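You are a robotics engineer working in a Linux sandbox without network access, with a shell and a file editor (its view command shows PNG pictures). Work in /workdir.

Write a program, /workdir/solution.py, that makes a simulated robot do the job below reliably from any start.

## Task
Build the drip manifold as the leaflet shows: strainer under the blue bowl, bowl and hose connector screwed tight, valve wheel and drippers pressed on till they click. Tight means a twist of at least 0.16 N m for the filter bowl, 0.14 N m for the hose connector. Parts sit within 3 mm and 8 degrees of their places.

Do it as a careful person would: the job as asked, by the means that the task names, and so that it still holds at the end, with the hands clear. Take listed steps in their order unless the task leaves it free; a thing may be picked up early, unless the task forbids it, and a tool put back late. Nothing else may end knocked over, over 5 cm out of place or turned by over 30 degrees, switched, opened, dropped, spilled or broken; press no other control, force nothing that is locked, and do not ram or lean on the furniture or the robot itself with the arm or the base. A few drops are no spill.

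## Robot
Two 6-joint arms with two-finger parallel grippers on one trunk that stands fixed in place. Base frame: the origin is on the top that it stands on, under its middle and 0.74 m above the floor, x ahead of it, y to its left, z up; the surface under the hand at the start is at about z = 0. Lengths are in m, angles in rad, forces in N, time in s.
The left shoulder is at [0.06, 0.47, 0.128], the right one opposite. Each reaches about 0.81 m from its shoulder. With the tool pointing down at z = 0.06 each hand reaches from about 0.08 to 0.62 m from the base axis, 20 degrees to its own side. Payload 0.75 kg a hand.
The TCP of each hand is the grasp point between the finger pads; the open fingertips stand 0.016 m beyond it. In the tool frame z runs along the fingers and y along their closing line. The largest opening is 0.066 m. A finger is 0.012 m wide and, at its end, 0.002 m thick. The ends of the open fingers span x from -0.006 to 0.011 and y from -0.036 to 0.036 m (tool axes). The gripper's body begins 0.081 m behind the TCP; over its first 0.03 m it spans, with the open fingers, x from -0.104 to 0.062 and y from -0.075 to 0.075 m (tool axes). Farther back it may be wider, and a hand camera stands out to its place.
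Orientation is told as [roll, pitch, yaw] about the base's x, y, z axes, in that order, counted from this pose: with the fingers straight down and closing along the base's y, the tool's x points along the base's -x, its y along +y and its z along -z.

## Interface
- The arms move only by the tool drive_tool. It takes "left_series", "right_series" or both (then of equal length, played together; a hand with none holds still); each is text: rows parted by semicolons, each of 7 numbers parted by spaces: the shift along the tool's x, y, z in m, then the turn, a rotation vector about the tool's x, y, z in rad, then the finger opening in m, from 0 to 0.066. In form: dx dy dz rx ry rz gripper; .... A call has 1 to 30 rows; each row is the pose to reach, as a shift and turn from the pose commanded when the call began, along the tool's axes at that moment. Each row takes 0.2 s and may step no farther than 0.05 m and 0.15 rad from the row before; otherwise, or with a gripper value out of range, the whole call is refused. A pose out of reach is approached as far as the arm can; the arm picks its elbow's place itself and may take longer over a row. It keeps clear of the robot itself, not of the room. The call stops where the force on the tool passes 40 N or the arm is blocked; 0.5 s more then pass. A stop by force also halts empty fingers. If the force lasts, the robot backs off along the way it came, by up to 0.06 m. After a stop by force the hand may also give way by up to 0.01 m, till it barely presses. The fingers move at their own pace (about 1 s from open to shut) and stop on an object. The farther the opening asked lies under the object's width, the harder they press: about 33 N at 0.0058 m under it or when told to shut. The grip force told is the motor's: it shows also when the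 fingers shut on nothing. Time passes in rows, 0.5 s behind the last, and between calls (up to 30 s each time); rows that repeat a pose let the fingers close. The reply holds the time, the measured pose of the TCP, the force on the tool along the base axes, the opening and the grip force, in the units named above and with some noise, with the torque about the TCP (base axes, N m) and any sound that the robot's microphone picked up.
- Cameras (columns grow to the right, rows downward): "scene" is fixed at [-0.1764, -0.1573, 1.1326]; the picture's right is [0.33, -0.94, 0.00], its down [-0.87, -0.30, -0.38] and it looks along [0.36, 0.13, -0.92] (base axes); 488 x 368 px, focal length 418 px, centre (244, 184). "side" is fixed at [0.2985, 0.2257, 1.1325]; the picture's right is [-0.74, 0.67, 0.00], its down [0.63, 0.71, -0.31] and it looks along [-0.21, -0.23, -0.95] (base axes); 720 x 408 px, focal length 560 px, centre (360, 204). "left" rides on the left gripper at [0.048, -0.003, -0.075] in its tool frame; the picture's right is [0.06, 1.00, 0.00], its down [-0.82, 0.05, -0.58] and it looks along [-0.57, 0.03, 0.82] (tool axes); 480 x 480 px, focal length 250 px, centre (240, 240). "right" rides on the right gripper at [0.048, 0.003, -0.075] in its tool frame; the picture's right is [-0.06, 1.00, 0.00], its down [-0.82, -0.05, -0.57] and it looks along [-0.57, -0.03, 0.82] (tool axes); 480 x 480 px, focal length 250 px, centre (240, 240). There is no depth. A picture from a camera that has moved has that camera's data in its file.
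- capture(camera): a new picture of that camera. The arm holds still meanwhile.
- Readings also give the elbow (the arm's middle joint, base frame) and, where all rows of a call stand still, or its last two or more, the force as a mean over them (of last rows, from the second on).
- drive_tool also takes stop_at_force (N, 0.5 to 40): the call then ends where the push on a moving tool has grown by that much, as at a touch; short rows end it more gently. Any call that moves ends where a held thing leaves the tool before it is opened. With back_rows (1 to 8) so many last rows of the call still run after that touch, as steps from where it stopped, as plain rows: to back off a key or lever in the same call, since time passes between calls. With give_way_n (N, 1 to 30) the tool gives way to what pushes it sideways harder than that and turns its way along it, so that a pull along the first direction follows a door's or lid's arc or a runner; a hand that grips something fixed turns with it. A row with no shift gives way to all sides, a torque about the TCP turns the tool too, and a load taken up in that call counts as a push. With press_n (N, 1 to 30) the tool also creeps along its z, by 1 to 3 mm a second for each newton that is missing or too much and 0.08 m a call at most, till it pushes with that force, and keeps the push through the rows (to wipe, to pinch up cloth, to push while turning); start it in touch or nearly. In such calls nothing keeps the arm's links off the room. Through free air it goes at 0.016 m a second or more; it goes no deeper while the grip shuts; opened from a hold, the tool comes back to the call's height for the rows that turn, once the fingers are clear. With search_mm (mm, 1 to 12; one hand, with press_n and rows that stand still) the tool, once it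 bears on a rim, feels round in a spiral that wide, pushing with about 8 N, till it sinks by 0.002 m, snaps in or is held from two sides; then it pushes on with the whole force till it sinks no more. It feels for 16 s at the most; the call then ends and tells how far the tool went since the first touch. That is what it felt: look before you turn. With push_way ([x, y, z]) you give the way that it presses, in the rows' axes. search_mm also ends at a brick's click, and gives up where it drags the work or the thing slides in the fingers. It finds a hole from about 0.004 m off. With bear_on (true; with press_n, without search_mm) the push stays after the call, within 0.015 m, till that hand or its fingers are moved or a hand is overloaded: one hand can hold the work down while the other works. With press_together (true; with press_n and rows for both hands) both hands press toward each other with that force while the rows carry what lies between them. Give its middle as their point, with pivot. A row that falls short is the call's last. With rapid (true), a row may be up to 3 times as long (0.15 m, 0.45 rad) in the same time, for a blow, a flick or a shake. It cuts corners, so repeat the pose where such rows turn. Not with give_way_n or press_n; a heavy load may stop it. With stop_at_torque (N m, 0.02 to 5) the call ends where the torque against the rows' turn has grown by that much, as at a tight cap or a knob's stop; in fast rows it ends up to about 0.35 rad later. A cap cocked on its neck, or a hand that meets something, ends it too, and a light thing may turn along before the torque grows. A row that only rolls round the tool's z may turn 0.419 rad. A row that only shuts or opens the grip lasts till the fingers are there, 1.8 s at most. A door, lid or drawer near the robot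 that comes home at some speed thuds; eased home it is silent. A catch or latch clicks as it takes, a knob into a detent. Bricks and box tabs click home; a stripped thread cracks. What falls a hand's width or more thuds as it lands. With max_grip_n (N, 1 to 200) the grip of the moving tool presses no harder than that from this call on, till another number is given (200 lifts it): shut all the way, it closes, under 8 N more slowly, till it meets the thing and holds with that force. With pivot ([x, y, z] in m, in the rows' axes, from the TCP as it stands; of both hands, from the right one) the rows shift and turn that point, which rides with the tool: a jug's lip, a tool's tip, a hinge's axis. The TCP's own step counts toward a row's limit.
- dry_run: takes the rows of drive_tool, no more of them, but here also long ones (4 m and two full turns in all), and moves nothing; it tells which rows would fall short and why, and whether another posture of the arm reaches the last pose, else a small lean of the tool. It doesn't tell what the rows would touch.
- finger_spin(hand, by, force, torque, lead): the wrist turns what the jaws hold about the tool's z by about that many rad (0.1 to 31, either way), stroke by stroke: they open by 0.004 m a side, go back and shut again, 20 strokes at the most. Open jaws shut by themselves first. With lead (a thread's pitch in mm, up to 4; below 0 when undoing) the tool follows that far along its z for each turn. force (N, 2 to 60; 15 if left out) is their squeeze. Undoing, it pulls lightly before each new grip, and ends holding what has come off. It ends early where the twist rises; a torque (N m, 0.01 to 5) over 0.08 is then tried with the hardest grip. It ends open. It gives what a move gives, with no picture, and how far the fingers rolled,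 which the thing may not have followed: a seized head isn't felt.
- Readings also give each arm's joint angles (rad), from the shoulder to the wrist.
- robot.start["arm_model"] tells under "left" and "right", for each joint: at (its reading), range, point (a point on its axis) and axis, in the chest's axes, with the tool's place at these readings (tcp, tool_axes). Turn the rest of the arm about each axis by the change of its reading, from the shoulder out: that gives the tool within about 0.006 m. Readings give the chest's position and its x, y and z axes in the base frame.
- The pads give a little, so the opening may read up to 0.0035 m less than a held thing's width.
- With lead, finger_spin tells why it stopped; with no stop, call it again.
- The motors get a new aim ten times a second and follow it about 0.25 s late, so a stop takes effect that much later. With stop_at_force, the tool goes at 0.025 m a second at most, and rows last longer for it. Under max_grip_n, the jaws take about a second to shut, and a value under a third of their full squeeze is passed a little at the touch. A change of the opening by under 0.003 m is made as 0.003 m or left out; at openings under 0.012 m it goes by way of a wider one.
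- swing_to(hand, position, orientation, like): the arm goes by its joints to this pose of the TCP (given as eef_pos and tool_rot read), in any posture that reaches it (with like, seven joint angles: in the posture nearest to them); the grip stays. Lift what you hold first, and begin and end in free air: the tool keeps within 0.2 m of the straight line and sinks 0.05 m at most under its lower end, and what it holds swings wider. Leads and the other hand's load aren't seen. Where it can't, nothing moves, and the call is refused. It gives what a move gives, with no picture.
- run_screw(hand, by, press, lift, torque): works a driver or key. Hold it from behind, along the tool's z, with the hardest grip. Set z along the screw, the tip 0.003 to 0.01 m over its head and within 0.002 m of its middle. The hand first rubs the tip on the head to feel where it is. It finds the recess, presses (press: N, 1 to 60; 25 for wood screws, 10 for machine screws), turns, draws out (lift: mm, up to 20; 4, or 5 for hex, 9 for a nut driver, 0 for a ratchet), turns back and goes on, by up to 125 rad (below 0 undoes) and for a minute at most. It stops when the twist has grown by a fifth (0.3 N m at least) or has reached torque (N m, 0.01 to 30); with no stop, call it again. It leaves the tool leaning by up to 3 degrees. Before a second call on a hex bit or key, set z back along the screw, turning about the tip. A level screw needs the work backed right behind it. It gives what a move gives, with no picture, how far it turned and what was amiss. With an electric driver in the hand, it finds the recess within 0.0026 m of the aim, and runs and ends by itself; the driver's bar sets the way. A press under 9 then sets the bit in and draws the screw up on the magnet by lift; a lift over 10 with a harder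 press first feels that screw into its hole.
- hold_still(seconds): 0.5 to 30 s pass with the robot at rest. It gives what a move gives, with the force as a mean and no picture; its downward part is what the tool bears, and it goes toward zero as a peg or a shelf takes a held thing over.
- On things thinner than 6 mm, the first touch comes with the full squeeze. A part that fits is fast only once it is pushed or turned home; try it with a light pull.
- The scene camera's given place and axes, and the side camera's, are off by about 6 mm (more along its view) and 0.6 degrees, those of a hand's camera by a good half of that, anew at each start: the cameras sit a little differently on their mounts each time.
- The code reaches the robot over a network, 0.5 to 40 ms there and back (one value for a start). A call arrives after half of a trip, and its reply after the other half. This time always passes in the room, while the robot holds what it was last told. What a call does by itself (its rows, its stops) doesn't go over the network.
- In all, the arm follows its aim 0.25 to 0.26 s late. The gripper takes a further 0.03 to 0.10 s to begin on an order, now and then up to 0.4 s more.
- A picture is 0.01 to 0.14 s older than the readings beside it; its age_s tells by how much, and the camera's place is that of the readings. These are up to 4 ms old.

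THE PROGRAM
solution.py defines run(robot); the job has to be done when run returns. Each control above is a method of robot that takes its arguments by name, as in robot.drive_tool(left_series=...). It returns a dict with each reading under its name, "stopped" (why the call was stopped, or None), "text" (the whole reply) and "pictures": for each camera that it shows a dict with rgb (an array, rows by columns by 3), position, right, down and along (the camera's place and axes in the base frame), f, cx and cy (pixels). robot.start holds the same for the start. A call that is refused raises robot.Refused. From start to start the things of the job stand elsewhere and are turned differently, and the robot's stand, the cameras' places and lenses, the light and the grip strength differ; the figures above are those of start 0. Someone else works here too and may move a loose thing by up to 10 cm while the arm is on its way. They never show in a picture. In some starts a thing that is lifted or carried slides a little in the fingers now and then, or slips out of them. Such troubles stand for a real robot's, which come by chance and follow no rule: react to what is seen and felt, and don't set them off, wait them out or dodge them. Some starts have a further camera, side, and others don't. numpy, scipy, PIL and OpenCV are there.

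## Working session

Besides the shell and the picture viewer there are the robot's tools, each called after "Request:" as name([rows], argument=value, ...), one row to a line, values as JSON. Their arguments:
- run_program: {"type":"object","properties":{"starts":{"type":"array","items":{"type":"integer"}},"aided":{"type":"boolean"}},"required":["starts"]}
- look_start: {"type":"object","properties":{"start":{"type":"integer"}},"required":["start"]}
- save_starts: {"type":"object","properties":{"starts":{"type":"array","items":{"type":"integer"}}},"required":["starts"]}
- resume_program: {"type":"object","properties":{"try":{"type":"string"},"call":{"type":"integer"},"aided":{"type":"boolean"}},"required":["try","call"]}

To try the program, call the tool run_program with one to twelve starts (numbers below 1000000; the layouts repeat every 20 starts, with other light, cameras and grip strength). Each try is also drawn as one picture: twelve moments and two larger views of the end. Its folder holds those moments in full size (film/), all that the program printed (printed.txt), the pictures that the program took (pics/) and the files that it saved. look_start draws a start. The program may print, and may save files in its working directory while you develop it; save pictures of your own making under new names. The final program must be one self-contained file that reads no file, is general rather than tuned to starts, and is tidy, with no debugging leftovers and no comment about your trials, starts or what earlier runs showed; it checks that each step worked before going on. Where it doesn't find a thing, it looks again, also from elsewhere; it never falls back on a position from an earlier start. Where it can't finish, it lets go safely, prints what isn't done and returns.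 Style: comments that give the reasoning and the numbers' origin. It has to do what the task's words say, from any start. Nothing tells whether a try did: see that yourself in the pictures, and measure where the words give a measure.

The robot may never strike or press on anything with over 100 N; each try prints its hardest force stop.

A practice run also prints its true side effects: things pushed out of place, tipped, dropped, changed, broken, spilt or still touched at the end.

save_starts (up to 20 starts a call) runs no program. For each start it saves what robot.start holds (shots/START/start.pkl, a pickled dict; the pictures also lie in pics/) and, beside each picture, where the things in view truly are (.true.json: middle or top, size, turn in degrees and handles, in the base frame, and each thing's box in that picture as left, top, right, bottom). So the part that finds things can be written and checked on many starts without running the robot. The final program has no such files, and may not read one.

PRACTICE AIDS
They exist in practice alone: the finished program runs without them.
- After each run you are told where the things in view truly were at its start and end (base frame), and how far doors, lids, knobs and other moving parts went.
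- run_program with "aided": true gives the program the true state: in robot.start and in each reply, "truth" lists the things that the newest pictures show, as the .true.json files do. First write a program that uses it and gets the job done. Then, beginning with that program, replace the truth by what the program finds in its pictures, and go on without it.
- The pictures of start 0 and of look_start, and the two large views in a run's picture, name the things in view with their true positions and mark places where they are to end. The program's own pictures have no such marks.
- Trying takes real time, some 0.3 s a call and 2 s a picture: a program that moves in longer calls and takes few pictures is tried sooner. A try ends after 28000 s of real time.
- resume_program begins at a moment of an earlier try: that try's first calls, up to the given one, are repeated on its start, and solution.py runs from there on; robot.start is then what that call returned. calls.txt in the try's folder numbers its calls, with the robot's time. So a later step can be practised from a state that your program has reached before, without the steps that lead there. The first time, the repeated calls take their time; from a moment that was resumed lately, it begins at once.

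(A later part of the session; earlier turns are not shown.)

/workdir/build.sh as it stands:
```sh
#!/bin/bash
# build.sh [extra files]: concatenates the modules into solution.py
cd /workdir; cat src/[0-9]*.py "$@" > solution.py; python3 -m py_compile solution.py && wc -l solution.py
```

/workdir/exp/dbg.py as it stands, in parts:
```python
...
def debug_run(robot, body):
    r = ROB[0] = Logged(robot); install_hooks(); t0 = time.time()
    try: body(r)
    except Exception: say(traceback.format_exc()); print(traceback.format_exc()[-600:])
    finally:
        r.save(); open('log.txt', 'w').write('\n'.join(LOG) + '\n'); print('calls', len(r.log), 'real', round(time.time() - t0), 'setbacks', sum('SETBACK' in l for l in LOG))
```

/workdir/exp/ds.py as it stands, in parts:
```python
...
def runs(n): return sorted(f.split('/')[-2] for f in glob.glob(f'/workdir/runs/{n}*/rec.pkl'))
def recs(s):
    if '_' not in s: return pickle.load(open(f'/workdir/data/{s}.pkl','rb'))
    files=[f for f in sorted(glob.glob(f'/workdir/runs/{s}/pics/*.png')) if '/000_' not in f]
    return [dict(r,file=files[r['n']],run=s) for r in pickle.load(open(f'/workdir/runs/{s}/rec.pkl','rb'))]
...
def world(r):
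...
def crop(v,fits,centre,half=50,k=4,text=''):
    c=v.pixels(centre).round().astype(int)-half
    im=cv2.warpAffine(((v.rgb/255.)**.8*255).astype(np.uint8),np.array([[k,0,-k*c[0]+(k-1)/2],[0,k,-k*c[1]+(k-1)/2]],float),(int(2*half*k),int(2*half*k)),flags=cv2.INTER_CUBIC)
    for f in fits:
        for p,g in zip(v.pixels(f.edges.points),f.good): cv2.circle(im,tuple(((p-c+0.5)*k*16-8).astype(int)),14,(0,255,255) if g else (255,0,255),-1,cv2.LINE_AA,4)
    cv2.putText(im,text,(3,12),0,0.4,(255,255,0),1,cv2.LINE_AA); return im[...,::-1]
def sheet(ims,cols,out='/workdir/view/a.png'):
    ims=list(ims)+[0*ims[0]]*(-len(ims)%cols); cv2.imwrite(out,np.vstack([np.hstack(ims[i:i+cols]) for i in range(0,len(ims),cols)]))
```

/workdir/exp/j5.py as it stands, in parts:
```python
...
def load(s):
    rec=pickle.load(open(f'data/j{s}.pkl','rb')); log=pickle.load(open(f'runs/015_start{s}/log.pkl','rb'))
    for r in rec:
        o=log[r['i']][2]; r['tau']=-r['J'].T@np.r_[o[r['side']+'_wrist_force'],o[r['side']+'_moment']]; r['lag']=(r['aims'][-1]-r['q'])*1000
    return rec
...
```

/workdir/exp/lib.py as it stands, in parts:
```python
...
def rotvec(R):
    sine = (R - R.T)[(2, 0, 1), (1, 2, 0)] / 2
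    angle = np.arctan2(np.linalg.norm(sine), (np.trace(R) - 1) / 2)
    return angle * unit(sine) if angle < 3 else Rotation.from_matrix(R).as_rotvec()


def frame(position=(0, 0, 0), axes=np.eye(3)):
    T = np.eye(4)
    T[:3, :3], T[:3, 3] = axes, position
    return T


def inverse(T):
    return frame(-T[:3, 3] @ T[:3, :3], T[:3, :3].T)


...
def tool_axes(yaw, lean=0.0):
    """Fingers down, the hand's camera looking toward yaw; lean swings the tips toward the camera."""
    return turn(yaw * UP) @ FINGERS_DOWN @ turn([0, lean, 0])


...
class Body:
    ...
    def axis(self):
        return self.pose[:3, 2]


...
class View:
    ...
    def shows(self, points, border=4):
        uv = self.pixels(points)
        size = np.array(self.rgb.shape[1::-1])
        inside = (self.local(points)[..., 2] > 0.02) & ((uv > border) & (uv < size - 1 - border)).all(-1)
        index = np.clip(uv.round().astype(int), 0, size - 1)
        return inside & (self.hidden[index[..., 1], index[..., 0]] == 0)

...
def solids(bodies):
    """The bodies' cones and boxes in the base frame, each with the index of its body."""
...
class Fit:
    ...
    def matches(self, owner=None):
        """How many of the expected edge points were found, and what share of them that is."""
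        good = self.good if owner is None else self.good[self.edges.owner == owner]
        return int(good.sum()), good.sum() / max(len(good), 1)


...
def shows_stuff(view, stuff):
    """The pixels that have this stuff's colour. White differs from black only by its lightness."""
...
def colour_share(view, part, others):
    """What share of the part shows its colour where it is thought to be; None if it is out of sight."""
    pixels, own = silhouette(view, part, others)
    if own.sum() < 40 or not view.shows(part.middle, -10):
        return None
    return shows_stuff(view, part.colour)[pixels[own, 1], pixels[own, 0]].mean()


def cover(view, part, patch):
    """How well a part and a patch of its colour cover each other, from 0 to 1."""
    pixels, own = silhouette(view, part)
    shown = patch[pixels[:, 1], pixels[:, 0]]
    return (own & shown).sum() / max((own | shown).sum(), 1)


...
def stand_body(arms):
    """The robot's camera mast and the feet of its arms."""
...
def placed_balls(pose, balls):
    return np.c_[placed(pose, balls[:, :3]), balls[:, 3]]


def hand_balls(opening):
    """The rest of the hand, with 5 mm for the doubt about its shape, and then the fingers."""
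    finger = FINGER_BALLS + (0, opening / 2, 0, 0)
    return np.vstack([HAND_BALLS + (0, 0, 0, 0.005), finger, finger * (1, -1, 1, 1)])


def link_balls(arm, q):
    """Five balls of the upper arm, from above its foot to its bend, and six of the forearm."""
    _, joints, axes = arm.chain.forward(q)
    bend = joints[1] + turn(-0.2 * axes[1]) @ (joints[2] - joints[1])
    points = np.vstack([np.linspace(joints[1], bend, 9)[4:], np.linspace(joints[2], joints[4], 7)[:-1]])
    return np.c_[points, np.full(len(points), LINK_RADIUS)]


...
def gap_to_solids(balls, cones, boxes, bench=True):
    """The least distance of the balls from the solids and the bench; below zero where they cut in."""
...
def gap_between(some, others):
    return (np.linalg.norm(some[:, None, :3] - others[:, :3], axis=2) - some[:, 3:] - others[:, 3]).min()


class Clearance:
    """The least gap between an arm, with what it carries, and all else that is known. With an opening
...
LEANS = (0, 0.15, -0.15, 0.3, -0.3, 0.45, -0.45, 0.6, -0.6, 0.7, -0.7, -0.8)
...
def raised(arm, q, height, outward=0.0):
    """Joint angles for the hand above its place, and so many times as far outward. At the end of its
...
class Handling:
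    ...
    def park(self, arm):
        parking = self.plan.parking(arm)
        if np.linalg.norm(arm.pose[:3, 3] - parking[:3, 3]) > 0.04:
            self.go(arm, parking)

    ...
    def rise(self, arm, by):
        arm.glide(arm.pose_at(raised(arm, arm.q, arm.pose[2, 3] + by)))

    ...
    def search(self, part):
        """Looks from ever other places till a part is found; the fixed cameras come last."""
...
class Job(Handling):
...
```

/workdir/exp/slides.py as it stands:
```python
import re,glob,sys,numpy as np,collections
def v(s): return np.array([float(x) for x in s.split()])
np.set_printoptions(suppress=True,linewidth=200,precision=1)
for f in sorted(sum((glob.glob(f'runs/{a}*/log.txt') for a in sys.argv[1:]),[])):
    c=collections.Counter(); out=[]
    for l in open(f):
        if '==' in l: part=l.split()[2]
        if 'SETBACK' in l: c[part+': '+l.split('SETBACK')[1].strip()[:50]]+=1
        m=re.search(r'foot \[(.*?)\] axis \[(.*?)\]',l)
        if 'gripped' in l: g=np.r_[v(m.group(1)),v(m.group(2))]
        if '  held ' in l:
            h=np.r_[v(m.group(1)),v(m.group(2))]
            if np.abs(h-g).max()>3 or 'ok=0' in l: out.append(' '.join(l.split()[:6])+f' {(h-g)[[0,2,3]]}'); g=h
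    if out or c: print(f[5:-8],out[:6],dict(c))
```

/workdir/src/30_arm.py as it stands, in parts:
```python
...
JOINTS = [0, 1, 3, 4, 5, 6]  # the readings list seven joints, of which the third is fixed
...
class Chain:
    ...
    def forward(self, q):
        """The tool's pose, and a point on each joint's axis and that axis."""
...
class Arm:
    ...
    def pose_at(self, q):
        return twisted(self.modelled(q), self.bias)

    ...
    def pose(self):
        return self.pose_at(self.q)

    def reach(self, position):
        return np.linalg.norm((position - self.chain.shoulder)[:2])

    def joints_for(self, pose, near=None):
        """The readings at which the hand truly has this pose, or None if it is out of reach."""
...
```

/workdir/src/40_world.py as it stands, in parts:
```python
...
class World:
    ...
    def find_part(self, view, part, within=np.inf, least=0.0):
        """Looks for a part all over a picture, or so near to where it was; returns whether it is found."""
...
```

```bash
cd /workdir && export OMP_NUM_THREADS=1 OPENBLAS_NUM_THREADS=1 && cat src/[0-9]*.py exp/dbg.py > exp/lib.py && cd exp && cat > g1.py <<'E'
from ds import *
ims=[]
for s in runs('018'):
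    seen={}
    for r in recs(s):
        for t in r['truth'] or []:
            if t['name'] in ('strainer','filter bowl','hose connector','valve wheel','green dripper','red dripper') and t['tilt']>20 and t['centre'][2]<0.1:
                c=np.array(t['centre']); d=np.linalg.norm(c-r['pose'][:3,3])
                if any(p[4] for p in r['parts']): continue
                key=(t['name'],round(t['tilt']/15))
                seen.setdefault(key,[]).append((d,r,t))
    for key,l in seen.items():
        l.sort(key=lambda e:e[0]); print(s,key,len(l),[(e[1]['i'],round(e[0],2)) for e in l[:4]],l[0][2]['centre'],l[0][2]['tilt'],l[0][2]['foot_top_z'])
        for d,r,t in (l[0],l[min(2,len(l)-1)]):
            w,a,v=world(r); c=np.array(t['centre'])
            if v.shows(c): 
                half=int(np.clip(0.04*250/d,20,80)); im=crop(v,[],c,half,100/half,f"{s[-3:]} {r['i']} {t['tilt']}"); ims.append(cv2.resize(im,(200,200)))
sheet(ims,6)
E
timeout 300 python3 g1.py
```

```text
018_start300 ('strainer', 6) 3 [(34, np.float64(0.11)), (32, np.float64(0.13)), (29, np.float64(0.37))] [0.1, 0.173, 0.02] 90 [0.005, 0.035]
018_start300 ('strainer', 12) 145 [(630, np.float64(0.11)), (56, np.float64(0.12)), (742, np.float64(0.12)), (628, np.float64(0.12))] [0.172, -0.084, 0.096] 180 [0.068, 0.124]
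018_start300 ('valve wheel', 6) 139 [(658, np.float64(0.32)), (250, np.float64(0.35)), (192, np.float64(0.35)), (395, np.float64(0.35))] [-0.099, -0.181, 0.016] 83 [-0.006, 0.038]
018_start303 ('strainer', 6) 6 [(43, np.float64(0.1)), (71, np.float64(0.11)), (69, np.float64(0.14)), (41, np.float64(0.14))] [0.265, -0.023, 0.011] 90 [-0.004, 0.026]
018_start303 ('strainer', 12) 26 [(95, np.float64(0.12)), (133, np.float64(0.14)), (131, np.float64(0.14)), (86, np.float64(0.15))] [0.287, -0.116, 0.028] 180 [0.0, 0.056]
018_start303 ('valve wheel', 6) 19 [(198, np.float64(0.09)), (164, np.float64(0.12)), (196, np.float64(0.12)), (185, np.float64(0.12))] [0.029, -0.063, 0.016] 83 [-0.006, 0.038]
018_start303 ('green dripper', 6) 1 [(244, np.float64(0.57))] [0.129, 0.145, 0.019] 90 [0.006, 0.031]
018_start310 ('strainer', 6) 9 [(48, np.float64(0.12)), (72, np.float64(0.13)), (46, np.float64(0.14)), (65, np.float64(0.14))] [0.088, -0.2, 0.02] 90 [0.005, 0.035]
018_start310 ('filter bowl', 6) 6 [(355, np.float64(0.05)), (316, np.float64(0.12)), (335, np.float64(0.13)), (314, np.float64(0.14))] [0.157, -0.321, 0.032] 92 [-0.002, 0.065]
018_start317 ('green dripper', 6) 4 [(197, np.float64(0.1)), (192, np.float64(0.14)), (195, np.float64(0.15)), (189, np.float64(0.36))] [0.115, 0.223, 0.019] 90 [0.006, 0.031]
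018_start317 ('filter bowl', 6) 21 [(360, np.float64(0.15)), (384, np.float64(0.15)), (406, np.float64(0.15)), (338, np.float64(0.15))] [0.077, -0.02, 0.023] 92 [-0.011, 0.056]
```

View /workdir/view/a.png

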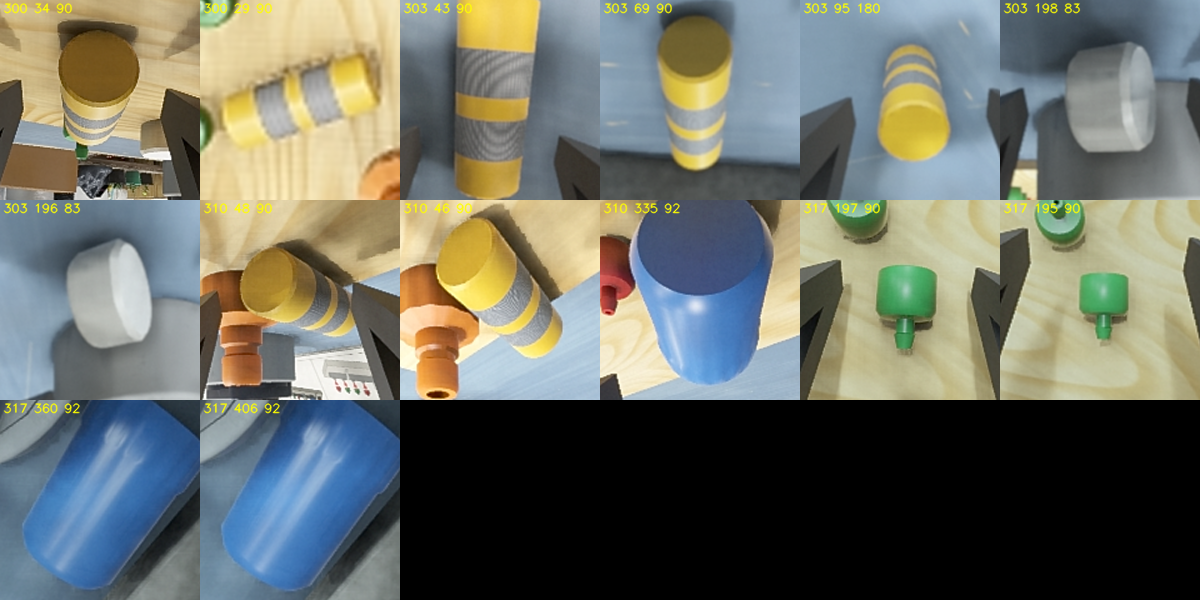

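```bash
cd /workdir && sed -n 44,110p runs/018_start303/log.txt | grep -v leaflet | cut -c1-190; python3 exp/slides.py 015 2>/dev/null | cut -c1-200 | head -30
```

```text
  31   ## DROP [151.5 -44.4 188.2]
  31   ** SETBACK dropped
  32   jaws 0 -> 0.0 0.1
  33   jaws 36 -> 35.9 0.0
  33 == strainer loose
  35   go l [281.2 359.6 303.2] yaw -35 lean -1
  36   go r [ 151.  -249.5  290.5] yaw 89 lean 22
  37  look r loc=1 [(648, 0.9), (131, 0.97)] bias [ 0.  -0.1 -0. ] man [ 159.3 -133.9] -89.6 t=71
  37   find yellow 9 foot [289.6 -12.4  11.3] axis [-54.1 -19. ] up -0.01 
  37   find orange 0.12 foot [147.4 168.4   9. ] axis [0. 0.] up 1.00 [([0.151, 0.168, 0.03], 0, 97.0, [0.009, 0.051])]
  37   find white 0.12 foot [ 70.8 117.    9. ] axis [0. 0.] up 1.00 [([0.074, 0.119, 0.018], 0, 97.0, [0.009, 0.027])]
  37   find red 0.12 foot [ 52.3 270.4   9. ] axis [0. 0.] up 1.00 [([0.05, 0.323, 0.022], 0, 97.0, [0.009, 0.034]), ([0.056, 0.273, 0.022], 0, 97.0, [0.009, 0.034])]
  37 == strainer loose
  38   go r [ 281.5 -360.4  299.1] yaw 34 lean 1
  40   go l [245.2 -30.4  70.8] yaw -161 lean 9
  41  look l loc=1 [(153, 0.75), (0, 0.0)] bias [-0.1 -0.1  0.2] man [ 159.1 -133.3] -89.5 t=84
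  41   resting yellow ok=1 189 0.83 foot [289.2 -12.1  12.3] axis [-53.9 -19.2] 
  41   find yellow 0.07 foot [289.2 -12.1  12.4] axis [-53.9 -19.2] up -0.05 [([0.265, -0.023, 0.011], 90, 109.0, [-0.004, 0.026])]
  43  look l loc=0 [(41, 0.48), (0, 0.0)] bias [0. 0. 0.] man [ 159.1 -133.3] -89.5 t=87
  43   resting yellow ok=1 180 0.82 foot [289.5 -11.9  12.4] axis [-53.9 -19.2] 
  43   find yellow 0.07 foot [289.5 -11.9  12.3] axis [-53.9 -19.1] up -0.05 [([0.265, -0.023, 0.011], 90, 109.0, [-0.004, 0.026])]
  50   hover 0.85
  53   jaws 0 -> 21.1 10.3
  53   gripped foot [44.6  0.  16.3] axis [-57.  -0.]
  54 == strainer held
  54   ** SETBACK there is no free place to put it down
  55   jaws 0 -> 21.1 10.2
  56 == strainer held
  56   ** SETBACK there is no free place to put it down
  57   jaws 0 -> 21.1 10.1
  58    !! stopped in row 4 (left hand): the held thing left the tool; the commanded pose is now the measured one
  58 == strainer held
  58   ** SETBACK there is no free place to put it down
  59   jaws 0 -> 0.0 11.7
  60   jaws 36 -> 35.9 0.1
  61 == strainer loose
  62   go l [280.  362.3 304.9] yaw -35 lean -1
  63   go r [251.3 -79.1 257. ] yaw -88 lean -0
  64  look r loc=1 [(380, 0.72), (0, 0.0)] bias [-0.  0.  0.] man [ 157.2 -133.9] -89.7 t=126
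  64   find yellow 9 foot [ 239.5 -128.    11. ] axis [55.2 15.2] up -0.00 
  64 == strainer loose
  68   go r [ 289.8 -113.5   70.9] yaw -164 lean -46
  69  look r loc=1 [(163, 0.56), (2, 1.0)] bias [ 0.1 -0.1  0.1] man [ 155.  -133.9] -89.9 t=143
  69   resting yellow ok=1 179 0.93 foot [ 236.9 -128.3   11.3] axis [55.3 14.8] 
  69   find yellow 0.07 foot [ 236.8 -128.2   11.3] axis [55.4 14.7] up -0.02 [([0.268, -0.122, 0.011], 90, -75.0, [-0.003, 0.025])]
  71  look r loc=1 [(89, 0.58), (0, 0.0)] bias [ 0. -0.  0.] man [ 154.8 -133.8] -90.0 t=145
  71   resting yellow ok=1 102 0.78 foot [ 236.5 -128.8   11.2] axis [55.2 15.4] 
  71   find yellow 0.07 foot [ 236.3 -128.7   11.2] axis [55.2 15.3] up -0.02 [([0.268, -0.122, 0.011], 90, -75.0, [-0.003, 0.025])]
  72   hover 0.81
  77   jaws 0 -> 21.1 10.6
  77   gripped foot [-25.9   0.   42.3] axis [40.4  0. ]
  78 == strainer held
  80   go r [ 297.1 -118.   135. ] yaw -15 lean 45
  81  look r loc=1 [(390, 0.69), (23, 0.7)] bias [-0.  0.  0.] man [ 154.6 -133.9] -90.0 t=165
  81   held yellow ok=0 17 0.22 foot [-25.9  -0.   42.3] axis [40.4  0. ] | seat foot [ 71.3 131.4  18.4] axis [0.3 0.2] [([0.291, -0.116, 0.116], 177, 61.0, [0.087, 0.144])]
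  83   push 3 foot [ 284.  -114.8   -0.8] axis [-0.3 -0.1] F [1.6 0.6 7.3] tw -0.02 roll 0.796 lag -5 w 21.1
  84   jaws 36 -> 35.9 0.0
  86  look r loc=1 [(169, 0.51), (9, 1.0)] bias [0.  0.1 0. ] man [ 154.4 -133.9] -90.0 t=171
  86   resting yellow ok=0 53 0.71 foot [ 284.  -114.8    0. ] axis [0. 0.] 
  86   find yellow 0.07 None 
  86   find yellow 9 None 
  86   ** SETBACK it is not where it was
  87 == strainer loose
  88   go r [ 282.4 -359.7  302.8] yaw 34 lean -0
  89   go l [247.5 249.6 292.7] yaw -89 lean 23
015_start102 [] {'strainer: it is not where it was': 35}
015_start103 ['58 held blue ok=1 59 0.80 [-4.3  5.9  1.7]', '470 held red ok=1 35 0.83 [ 0.8  0.  -4.6]'] {'valve: it is not where it was': 3}
015_start104 ['40 held yellow ok=1 112 0.93 [ 1.1  3.3 -0.8]'] {'strainer: it is not where it was': 35}
015_start105 ['49 held blue ok=0 26 0.37 [0. 0. 0.]', '325 held white ok=1 55 0.80 [ 6.7 -8.4 -3.1]'] {'filter: there is no clear way': 3, 'valve: it is not where it was': 1}
015_start106 ['494 held red ok=1 29 1.00 [ 1.6 -1.7 -5.9]', '528 held red ok=1 35 1.00 [ 2.6 -3.3 -1.1]', '645 held green ok=1 34 0.94 [ 3.  -4.4 -5.8]'] {'valve: it is not where it was': 1, 'red: it 
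015_start107 [] {'strainer: it is not where it was': 22}
015_start108 ['68 held blue ok=1 43 0.59 [-4.4  1.3  3.8]'] {'green: it is not where it was': 1}
015_start109 [] {'valve: it is not where it was': 2}
015_start111 ['581 held red ok=1 36 0.97 [ 2.9 -1.9 -6.8]'] {'valve: it is not where it was': 1}
015_start112 ['94 held blue ok=0 41 0.55 [0. 0. 0.]', '591 held red ok=1 36 0.80 [ 0.6 -0.2 -3.2]'] {'filter: it is not where it was': 1}
```

```bash
cd /workdir/exp && export OMP_NUM_THREADS=1 OPENBLAS_NUM_THREADS=1 && cat > g2.py <<'E'
from ds import *
ims=[]
for a in sys.argv[1:]:
    s,i,k=a.split(':'); s=[x for x in runs('0') if x.endswith(s)][-1]
    r=[r for r in recs(s) if r['i']==int(i)][0]; w,a,v=world(r); P=w.parts[int(k)]; fits=[]
    T=[(t['centre'],t['tilt']) for t in r['truth'] if t['name']==P.name]; print(s,i,T)
    P.pose=None; P.state='loose'; a.held=None
    old=w.belief; oldfit=w.fit_part
    def fp(view,part,spread):
        f=oldfit(view,part,spread); fp.f=f; return f
    def bel(view,part):
        b=old(view,part); f=fp.f; fits.append((f,part.pose)); print('  ',part.middle*1000,f'up {part.axis[2]:.2f} n {f.matches()[0]} {f.matches()[1]:.2f} col {colour_share(view,part,[]) or 0:.2f} cov {cover(view,part,shows_stuff(view,part.colour)):.2f}',f.accepted,f'{b:.2f}'); return b
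    w.belief=bel; w.fit_part=fp; w.find_part(v,P)
    m=shows_stuff(v,P.colour).astype(np.uint8); v.rgb=v.rgb.copy(); v.rgb[(m>0)&(cv2.erode(m,np.ones((3,3)))==0)]=0
    c=np.array(T[0][0]); d=np.linalg.norm(c-v.pose[:3,3]); half=int(np.clip(0.045*250/d,20,100))
    ims.append(cv2.resize(crop(v,[f for f,p in fits if p is P.pose],c,half,125/half,f'{s[-3:]} {i}'),(250,250)))
sheet(ims,5)
E
grep -n "find white" ../runs/018_start303/log.txt | grep -v None | cut -c1-120 | head -12; timeout 200 python3 g2.py 303:86:0 303:81:0 303:164:3 303:196:3 303:198:3 303:193:3 303:191:3 300:658:3 300:250:3 300:192:3
```

```text
25:  15   find white 9 foot [ 59.7 114.4   9. ] axis [0. 0.] up 1.00 
55:  37   find white 0.12 foot [ 70.8 117.    9. ] axis [0. 0.] up 1.00 [([0.074, 0.119, 0.018], 0, 97.0, [0.009, 0.027]
181: 161   find white 9 foot [ 22.4 -60.4   0. ] axis [0. 0.] up 1.00 
186: 164   find white 0.07 foot [ 18.3 -70.   16.6] axis [45.8 34.1] up -0.09 [([0.029, -0.063, 0.016], 83, 130.0, [-0.0
194: 168   find white 9 foot [ 18.2 -68.9  16.6] axis [44.3 35.9] up -0.09 
217: 182   find white 9 foot [ 22.6 -60.2   0. ] axis [0. 0.] up 1.00 
222: 185   find white 0.07 foot [ 18.5 -69.7  16.6] axis [45.6 34.2] up -0.10 [([0.029, -0.063, 0.016], 83, 130.0, [-0.0
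234: 191   find white 9 foot [ 18.2 -68.8  16.6] axis [44.1 36.2] up -0.09 
243: 193   find white 9 foot [ 17.1 -59.4   0. ] axis [0. 0.] up 1.00 
248: 196   find white 0.07 foot [ 24.8 -55.6   0. ] axis [0. 0.] up 1.00 [([0.029, -0.063, 0.016], 83, 130.0, [-0.006, 0
253: 198   find white 9 foot [-95.8 -53.1   0.1] axis [0. 0.] up 1.00 
018_start303 86 [([0.287, -0.116, 0.028], 180)]
018_start303 81 [([0.291, -0.116, 0.116], 177)]
018_start303 164 [([0.029, -0.063, 0.016], 83)]
   [ 23.9 -56.4   9.1] up 1.00 n 38 0.45 col 0.84 cov 0.66 True 0.00
   [ 28.9 -72.   15.7] up 0.00 n 31 0.29 col 0.65 cov 0.46 False 0.00
   [ 26.9 -63.4  15.7] up 0.25 n 76 0.72 col 0.89 cov 0.69 True 0.35
   [ 25.5 -64.6  15.8] up -0.09 n 92 0.84 col 0.88 cov 0.68 True 0.46
   [ 28.1 -72.7   9. ] up 1.00 n 32 0.37 col 0.38 cov 0.29 False 0.00
018_start303 196 [([0.029, -0.063, 0.016], 83)]
   [ 24.8 -55.9   9.1] up 1.00 n 49 0.56 col 0.86 cov 0.71 True 0.42
   [ 26.6 -64.4  15.8] up 0.15 n 50 0.48 col 0.88 cov 0.65 True 0.00
   [ 28.6 -71.6  15.7] up 0.00 n 29 0.27 col 0.66 cov 0.46 False 0.00
   [ 25.3 -57.5   9.1] up -1.00 n 46 0.53 col 0.84 cov 0.70 True 0.00
   [ 24.8 -56.2   9.1] up 1.00 n 48 0.54 col 0.86 cov 0.70 True 0.39
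018_start303 198 [([0.029, -0.063, 0.016], 83)]
   [-95.8 -53.1   9.1] up 1.00 n 19 0.83 col 0.89 cov 0.81 True 0.73
   [-93.4 -53.8   9.1] up -1.00 n 17 0.85 col 0.88 cov 0.82 True 0.00
   [-81.9 -60.4  15.7] up 0.00 n 20 0.95 col 0.00 cov 0.79 False 0.00
   [-80.1 -62.2  15.7] up 0.00 n 10 0.43 col 0.00 cov 0.80 False 0.00
   [-61.  -72.3   9. ] up 1.00 n 0 0.00 col 0.27 cov 0.26 False 0.00
018_start303 193 [([0.029, -0.063, 0.016], 83)]
   [381.6   2.    9. ] up 1.00 n 0 0.00 col 0.53 cov 0.45 False 0.00
   [380.6  -3.1  15.7] up 0.00 n 4 0.07 col 0.53 cov 0.37 False 0.00
   [380.9  -3.2  15.7] up 0.00 n 2 0.03 col 0.53 cov 0.37 False 0.00
   [380.1  -3.4  15.7] up 0.00 n 0 0.00 col 0.53 cov 0.40 False 0.00
   [ 17.1 -59.4   9. ] up 1.00 n 37 0.51 col 0.60 cov 0.54 True 0.28
   [ 24.2 -66.1  15.7] up 0.01 n 36 0.41 col 0.74 cov 0.62 True 0.00
   [ 22.3 -66.1  15.7] up 0.00 n 41 0.41 col 0.70 cov 0.55 True 0.00
   [ 24.3 -69.5  15.7] up 0.00 n 30 0.28 col 0.54 cov 0.44 False 0.00
   [ 22.9 -69.1   9. ] up 1.00 n 7 0.07 col 0.41 cov 0.34 False 0.00
018_start303 191 [([0.029, -0.063, 0.016], 83)]
   [ 24.3 -57.9   9. ] up 1.00 n 46 0.69 col 0.82 cov 0.79 True 0.58
   [ 24.4 -63.6  15.7] up 0.10 n 110 1.00 col 0.95 cov 0.85 True 0.71
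   [ 25.2 -63.2  15.7] up -0.09 n 110 1.00 col 0.95 cov 0.87 True 0.72
   [ 25.6 -63.6  15.7] up 0.02 n 56 0.54 col 0.94 cov 0.70 True 0.00
018_start300 658 [([-0.099, -0.181, 0.016], 83)]
018_start300 250 [([-0.099, -0.181, 0.016], 83)]
018_start300 192 [([-0.099, -0.181, 0.016], 83)]
```

View /workdir/view/a.png

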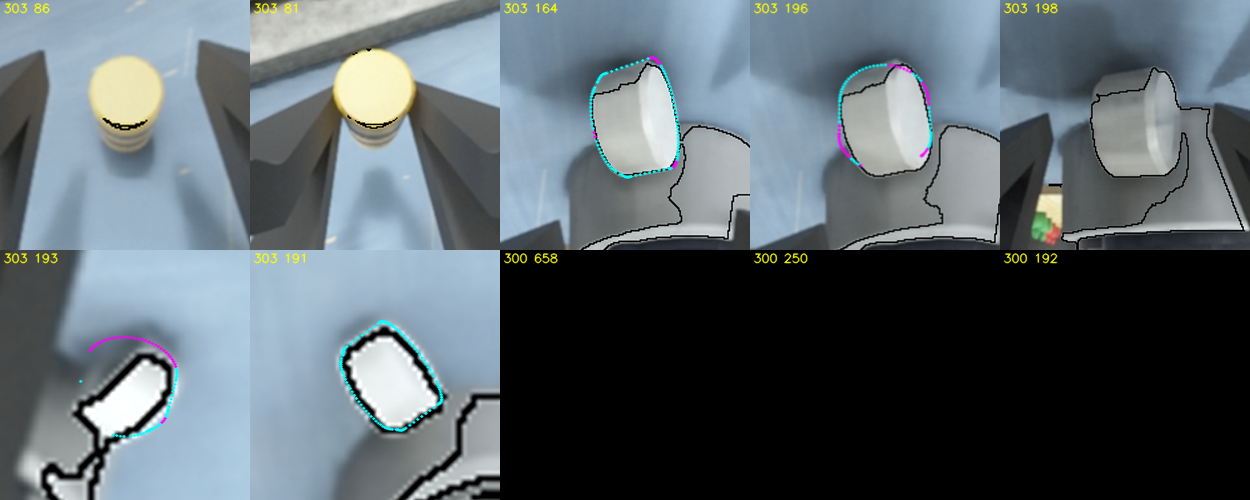

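```bash
cd /workdir/exp && export OMP_NUM_THREADS=1 OPENBLAS_NUM_THREADS=1 && cat > g3.py <<'E'
from ds import *
import os
class R: pass
def gaps(a,q,width,st):
    T=a.chain.forward(q)[0]; hand=placed_balls(T,hand_balls(width)); links=link_balls(a,q)
    g=[gap_to_solids(hand[i:i+1],*st,bench=False) for i in range(len(hand))]; i=int(np.argmin(g))
    h=[gap_between(hand[i:i+1],links[:5]) for i in range(len(hand))]
    return min(g)*1000,i,min(h)*1000,int(np.argmin(h)),gap_to_solids(links[3:],*st,bench=False)*1000
for s in runs('015')+runs('018'):
    log=pickle.load(open(f'/workdir/runs/{s}/log.pkl','rb')); r=R(); r.start=log[0][2]
    arms=[Arm(r,'left'),Arm(r,'right')]; st=solids([stand_body(arms)]); rows=[]; n=0
    for i,(m,k,o) in enumerate(log):
        if m!='drive_tool': continue
        a=arms['right_series' in k]; q=np.array(o[a.side+'_joint angles'])[JOINTS]; g=gaps(a,q,o[a.side+'_width'],st)
        if 'out of reach' in o['text']:
            n+=1
            if n<4: print('   guard',i,np.round(g,1),np.round(q,2).tolist(),o['stopped'])
        elif n==0: rows.append(g)
    rows=np.array(rows); print(s,rows[rows[:,0].argmin()][:2],rows[rows[:,2].argmin()][2:4],rows[:,4].min().round(1))
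print(a.chain.limits)
E
timeout 500 python3 g3.py
```

```text
018_start300 [10.  4.] [167.9   5. ] 34.3
   guard 199 [  6.3  12.  197.   11.  164.5] [1.57, 0.14, 2.35, 1.57, 0.13, -1.78] None
   guard 200 [  6.4  12.  197.   11.  164.5] [1.57, 0.14, 2.35, 1.57, 0.13, -1.78] None
   guard 201 [  6.   12.  197.   11.  164.5] [1.57, 0.14, 2.35, 1.58, 0.13, -1.78] None
018_start303 [ 2.3 12. ] [168.9   0. ] 45.4
018_start305 [18.3  4. ] [149.4   5. ] 14.6
   guard 315 [ 38.9  14.  134.3   7.  122.8] [0.19, -0.08, 2.56, 0.62, 1.26, -2.59] None
   guard 317 [ 38.   14.  134.    7.  122.3] [0.19, -0.08, 2.57, 0.62, 1.26, -2.59] None
   guard 318 [ 38.   14.  134.    7.  122.3] [0.19, -0.08, 2.57, 0.62, 1.26, -2.59] None
018_start310 [-1.2  7. ] [138.4   7. ] 42.9
018_start313 [10.7 22. ] [171.4   5. ] 66.1
018_start317 [ 4.6 32. ] [156.1   5. ] 43.3
[[-3.1  3.1]
 [-1.8  1.2]
 [ 0.   3.1]
 [-3.1  3.1]
 [-1.8  2.2]
 [-3.1  3.1]]
```

```bash
cd /workdir && cat > exp/e12.py <<'E'
def body(r):
    j = Job(r); a = j.world.arms[1]; out = []
    for arm in j.world.arms: j.rise(arm, max(0.31 - arm.pose[2, 3], 0.01))
    for arm in j.world.arms: j.park(arm)
    rng = np.random.default_rng(int(abs(r.start['left_eef_pos'][0]) * 1e4)); gap = Clearance(j.world, a, opening=0.05); gap.boxes = []
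    def dry(q):
        T = a.pose_at(q); up = raised(a, q, 0.2, 0.3)
        path = list(np.linspace(a.q, up, 10)[1:]) + list(np.linspace(up, q, 6)[1:])
        start = inverse(a.chain.forward(a.aim)[0]); rows = []
        for aim in path:
            step = start @ a.chain.forward(aim)[0]; rows.append(" ".join(f"{v:.6f}" for v in (*step[:3, 3], *rotvec(step[:3, :3]), 0.05)))
        try: t = r._r.dry_run(right_series='; '.join(rows))['text']
        except r.Refused as e: t = 'REFUSED ' + str(e)
        out.append((path, t))
    while len(out) < 250:
        p = rng.uniform((-0.1, -0.42, 0.02), (0.3, 0.0, 0.08)); T = frame(p, tool_axes(rng.uniform(-np.pi, np.pi), rng.choice(LEANS)))
        q = a.joints_for(T)
        if q is not None and gap(q) > 0.002 and (gap(q) < 0.03 or a.reach(p) < 0.25): dry(q)
    pickle.dump(out, open('dry.pkl', 'wb')); print(out[0][1][:300])
def run(robot): debug_run(robot, body)
E
./build.sh exp/dbg.py exp/e12.py
```

```text
2174 solution.py
```

Request:
run_program(starts=[0,21], aided=true)

```text
start 0: the program ran to its end; ended at 19 s after 254 calls; force stops 0; side effects: none; picture: runs/019_start0/film.png
truly, at the start (base frame, m): drip manifold middle [0.16, -0.173, 0.04], turned -98.0 degrees; strainer middle [0.146, 0.213, 0.037], turned 86.0 degrees; filter bowl middle [0.151, 0.287, 0.041], turned 86.0 degrees; hose connector middle [0.14, 0.138, 0.03], turned 86.0 degrees; valve wheel middle [0.056, 0.104, 0.018], turned 86.0 degrees; red dripper middle [0.071, 0.308, 0.022], turned 86.0 degrees; green dripper middle [0.063, 0.209, 0.022], turned 86.0 degrees; green dripper middle [0.06, 0.159, 0.022], turned 86.0 degrees; red dripper middle [0.067, 0.259, 0.022], turned 86.0 degrees; manifold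 leaflet middle [0.469, -0.148, 0.133], turned -95.0 degrees; scrap tray middle [0.23, -0.717, 0.013], turned -89.0 degrees
truly, at the end (base frame, m): drip manifold middle [0.16, -0.173, 0.04], turned -98.0 degrees; strainer middle [0.146, 0.213, 0.037], turned 86.0 degrees; filter bowl middle [0.151, 0.287, 0.041], turned 86.0 degrees; hose connector middle [0.14, 0.138, 0.03], turned 86.0 degrees; valve wheel middle [0.056, 0.104, 0.018], turned 86.0 degrees; red dripper middle [0.071, 0.308, 0.022], turned 86.0 degrees; green dripper middle [0.063, 0.209, 0.022], turned 86.0 degrees; green dripper middle [0.06, 0.159, 0.022], turned 86.0 degrees; red dripper middle [0.067, 0.259, 0.022], turned 86.0 degrees; manifold leaflet middle [0.469, -0.148, 0.133], turned -95.0 degrees; fittings board middle [0.103, 0.201, 0.005], turned -94.0 degrees
every row is in reach
calls 5 real 45 setbacks 0

start 21: the program ran to its end; ended at 16 s after 254 calls; force stops 0; side effects: none; picture: runs/019_start21/film.png
truly, at the start (base frame, m): drip manifold middle [0.146, -0.149, 0.04], turned -89.0 degrees; strainer middle [0.095, 0.235, 0.037], turned 89.0 degrees; filter bowl middle [0.097, 0.31, 0.041], turned 89.0 degrees; hose connector middle [0.094, 0.16, 0.03], turned 89.0 degrees; valve wheel middle [0.011, 0.121, 0.018], turned 89.0 degrees; red dripper middle [0.015, 0.326, 0.022], turned 89.0 degrees; green dripper middle [0.013, 0.226, 0.022], turned 89.0 degrees; green dripper middle [0.012, 0.176, 0.022], turned 89.0 degrees; red dripper middle [0.014, 0.276, 0.022], turned 89.0 degrees; scrap tray middle [0.296, -0.68, 0.013], turned -85.0 degrees; manifold leaflet middle [0.342, 0.018, 0.133], turned -88.0 degrees; fittings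 board middle [0.053, 0.221, 0.005], turned -91.0 degrees
truly, at the end (base frame, m): drip manifold middle [0.146, -0.149, 0.04], turned -89.0 degrees; strainer middle [0.095, 0.235, 0.037], turned 89.0 degrees; filter bowl middle [0.097, 0.31, 0.041], turned 89.0 degrees; hose connector middle [0.094, 0.16, 0.03], turned 89.0 degrees; valve wheel middle [0.011, 0.121, 0.018], turned 89.0 degrees; red dripper middle [0.015, 0.326, 0.022], turned 89.0 degrees; green dripper middle [0.013, 0.226, 0.022], turned 89.0 degrees; green dripper middle [0.012, 0.176, 0.022], turned 89.0 degrees; red dripper middle [0.014, 0.276, 0.022], turned 89.0 degrees; fittings board middle [0.053, 0.221, 0.005], turned -91.0 degrees; manifold leaflet middle [0.342, 0.018, 0.133], turned -88.0 degrees; scrap tray middle [0.296, -0.68, 0.013], turned -85.0 degrees
every row is in reach
calls 5 real 44 setbacks 0
```

```bash
cd /workdir/exp && export OMP_NUM_THREADS=1 OPENBLAS_NUM_THREADS=1 && cat > g4.py <<'E'
from ds import *
import re,collections
class R: pass
def gaps(a,q,width,st):
    T=a.chain.forward(q)[0]; hand=placed_balls(T,hand_balls(width)); links=link_balls(a,q)
    g=[gap_to_solids(hand[i:i+1],*st,bench=False) for i in range(len(hand))]; i=int(np.argmin(g))
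    h=[gap_between(hand[i:i+1],links[5:]) for i in range(9)]
    return min(g)*1000,i,min(h)*1000,int(np.argmin(h)),gap_to_solids(links[3:],*st,bench=False)*1000,*(T[:3,3]*1000)
good=[];why=collections.Counter();n=0
for s in runs('019'):
    log=pickle.load(open(f'/workdir/runs/{s}/log.pkl','rb')); r=R(); r.start=log[0][2]
    arms=[Arm(r,'left'),Arm(r,'right')]; st=solids([stand_body(arms)]); a=arms[1]
    for path,t in pickle.load(open(f'/workdir/runs/{s}/dry.pkl','rb')):
        if t.startswith('every'): good.append((*gaps(a,path[-1],0.05,st),*path[-1])); continue
        m=re.search(r'\(row (\d+): ([^;]*);',t); why[m and m.group(2)]+=1
        if not m: print(t[:300]); continue
        q=path[int(m.group(1))-1]; n+=1
        if n<45: print(m.group(1),m.group(2)[-14:],np.round(gaps(a,q,0.05,st)).astype(int),np.round(q,2).tolist())
print(why,len(good)); good=np.array(good); print(good.min(0),good.max(0))
E
timeout 500 python3 g4.py | cut -c1-200 | head -60
```

```text
13 e robot's body [  40   12   52    6  119   66 -313   59] [1.85, -0.37, 2.59, -0.27, 1.13, -0.77]
8 e robot's body [-55   6  13   0 -16 -16 -22 223] [1.87, 0.54, 0.86, -0.33, 1.99, 1.91]
13 e robot's body [  59    0   61    8  128 -110 -383   61] [2.83, -0.38, 2.55, -0.19, 0.99, 1.75]
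9  the shoulder) [ 160    5   47    8  186  -48 -233  200] [2.21, -0.41, 2.1, -0.29, 1.35, -1.88]
8  the shoulder) [ 154    4   47    6  185  -41 -239  209] [2.4, -0.44, 2.16, -0.55, 1.4, -1.39]
14 e robot's body [  21   26   40    6  151  167 -372   35] [0.46, 0.06, 2.42, 0.21, 1.34, 0.2]
9  the shoulder) [ 119   12   19    8  186   45 -280  200] [1.44, -0.42, 2.11, 0.2, 1.68, -2.42]
8 e robot's body [ -22    7   12    6   75  -54 -163  213] [1.78, 0.19, 1.47, 0.26, 1.95, 0.45]
8  the shoulder) [ 108    0   16    8  199   70 -188  212] [1.47, -0.09, 1.76, 0.1, 1.73, -2.48]
14 e robot's body [  20    7   77    6   59  283 -325   39] [0.66, -0.33, 2.83, -1.98, 0.12, -1.02]
8  the shoulder) [  60    0   12    8  142    6 -187  211] [1.59, 0.06, 1.65, 0.26, 1.9, -2.34]
14 e robot's body [  46    5   69    6   79 -100 -335   61] [2.32, -0.61, 2.78, 0.24, 0.56, -0.47]
13 e robot's body [  41   14   32    6  154  -58 -392   89] [2.97, -0.15, 2.41, -0.29, 1.53, -0.34]
9 e robot's body [-18  12  56   6 106 -32 -34 200] [2.06, 0.12, 1.67, -0.72, 1.19, 1.46]
8  the shoulder) [ 155   18   36    8  189  -64 -277  211] [1.95, -0.35, 2.01, 0.23, 1.62, -1.92]
9 e robot's body [ -16    7   59    6  146 -109  -61  200] [2.15, 0.02, 1.76, -0.51, 0.99, 1.01]
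14 e robot's body [  28    5   55    6   94   50 -333   54] [1.65, -0.59, 2.71, -0.0, 1.02, -0.62]
8  the shoulder) [ 137   12   18    8  188   27 -267  211] [1.61, -0.35, 2.01, 0.12, 1.72, -2.39]
8 e robot's body [-15   7  30   6  86 -11 -89 216] [1.81, 0.15, 1.43, -0.11, 1.64, -0.84]
8  the shoulder) [ 159   26   57    6  185  -68 -212  209] [2.42, -0.44, 2.2, -0.63, 1.19, -1.57]
8 e robot's body [-19   8  35   6  84 -28 -41 216] [1.77, 0.18, 1.39, 0.02, 1.44, -0.15]
9  the shoulder) [175   7  34   8 193 234  -9 200] [1.21, 0.25, 1.37, -0.0, 1.21, -2.8]
8  the shoulder) [ 113    0   38    8  190    2 -211  211] [1.79, -0.31, 1.95, -0.0, 1.5, -1.97]
9 e robot's body [-46   7  31   6  73  54 -66 200] [1.71, 0.25, 1.36, -0.26, 1.68, -1.04]
14 e robot's body [   5    7   71    6   47   48 -234   23] [1.2, -0.27, 2.87, 1.51, 0.51, 0.92]
9 e robot's body [-23   4  16   8  69 -53 -78 200] [2.08, 0.27, 1.39, -0.48, 1.69, 2.55]
14 e robot's body [  44   26   35    6  152  166 -391   73] [0.55, -0.14, 2.42, 0.06, 1.46, 0.09]
14 e robot's body [  20    4   51    8  111  149 -357   71] [0.71, -0.57, 2.64, 0.15, 1.13, -2.01]
7  the shoulder) [  21    0   11    8  109   30 -113  233] [1.62, 0.22, 1.3, 0.07, 1.96, -2.3]
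8  the shoulder) [ 114   16   22    8  190  -85 -348  206] [1.92, -0.32, 2.14, 0.51, 1.82, -2.09]
8 e robot's body [-20   3  17   6  32 -37 -42 221] [1.79, 0.39, 1.07, -0.0, 1.82, -0.03]
9  the shoulder) [ 39   0  42   8 142  83 -64 200] [1.63, 0.03, 1.66, -0.24, 1.26, -2.22]
8 e robot's body [ -29   11    5    6   31   -6 -132  215] [1.89, 0.32, 1.31, -0.26, 2.08, -0.43]
9  the shoulder) [ 113   18   38    6  182 -117 -396  200] [2.89, -0.52, 2.16, -0.14, 1.56, -1.18]
14 e robot's body [  21   28   61    6   88  182 -371   24] [0.31, -0.34, 2.71, 0.37, 0.9, 1.0]
8 e robot's body [ -62    7   11    6   57   -7 -121  216] [1.81, 0.25, 1.34, -0.09, 1.95, -0.22]
9  the shoulder) [ 159   24   13    8  199  175 -120  200] [1.15, 0.13, 1.52, 0.2, 1.64, -2.84]
14 e robot's body [  21   12   46    6  123   15 -340   46] [2.22, -0.23, 2.57, -0.23, 1.21, -0.38]
14 e robot's body [  17    7   34    8  119   69 -339   59] [1.66, -0.38, 2.59, -0.11, 1.22, 2.84]
8 e robot's body [-38  21  45   6  64 -17 -21 213] [2.03, 0.26, 1.44, -0.72, 1.45, 1.46]
14 e robot's body [  30    7   73    6   77  220 -291   52] [0.49, -0.41, 2.76, 0.91, 0.55, 1.58]
13 e robot's body [  45   24   12    8  167   19 -339  101] [2.2, -0.08, 2.34, -0.22, 1.65, 2.91]
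8  the shoulder) [ 118    7   56    8  180   10 -202  210] [2.04, -0.62, 2.31, -0.48, 1.0, -2.01]
14 e robot's body [  18    4   56    8   76   41 -300   71] [0.96, -0.59, 2.78, 0.71, 1.05, -1.94]
Counter({"the arm would meet the robot's body": 79, 'joint 6 at its end (1 is at the shoulder)': 52}) 369
[   2.6    0.    -2.8    6.    38.3  -99.9 -418.9   20.1   -0.2   -0.9    0.7   -1.9    0.1   -3. ] [238.   34.   77.2   8.  197.7 299.7  -0.7  80.    2.6   1.    2.9   1.8   2.    3. ]
```

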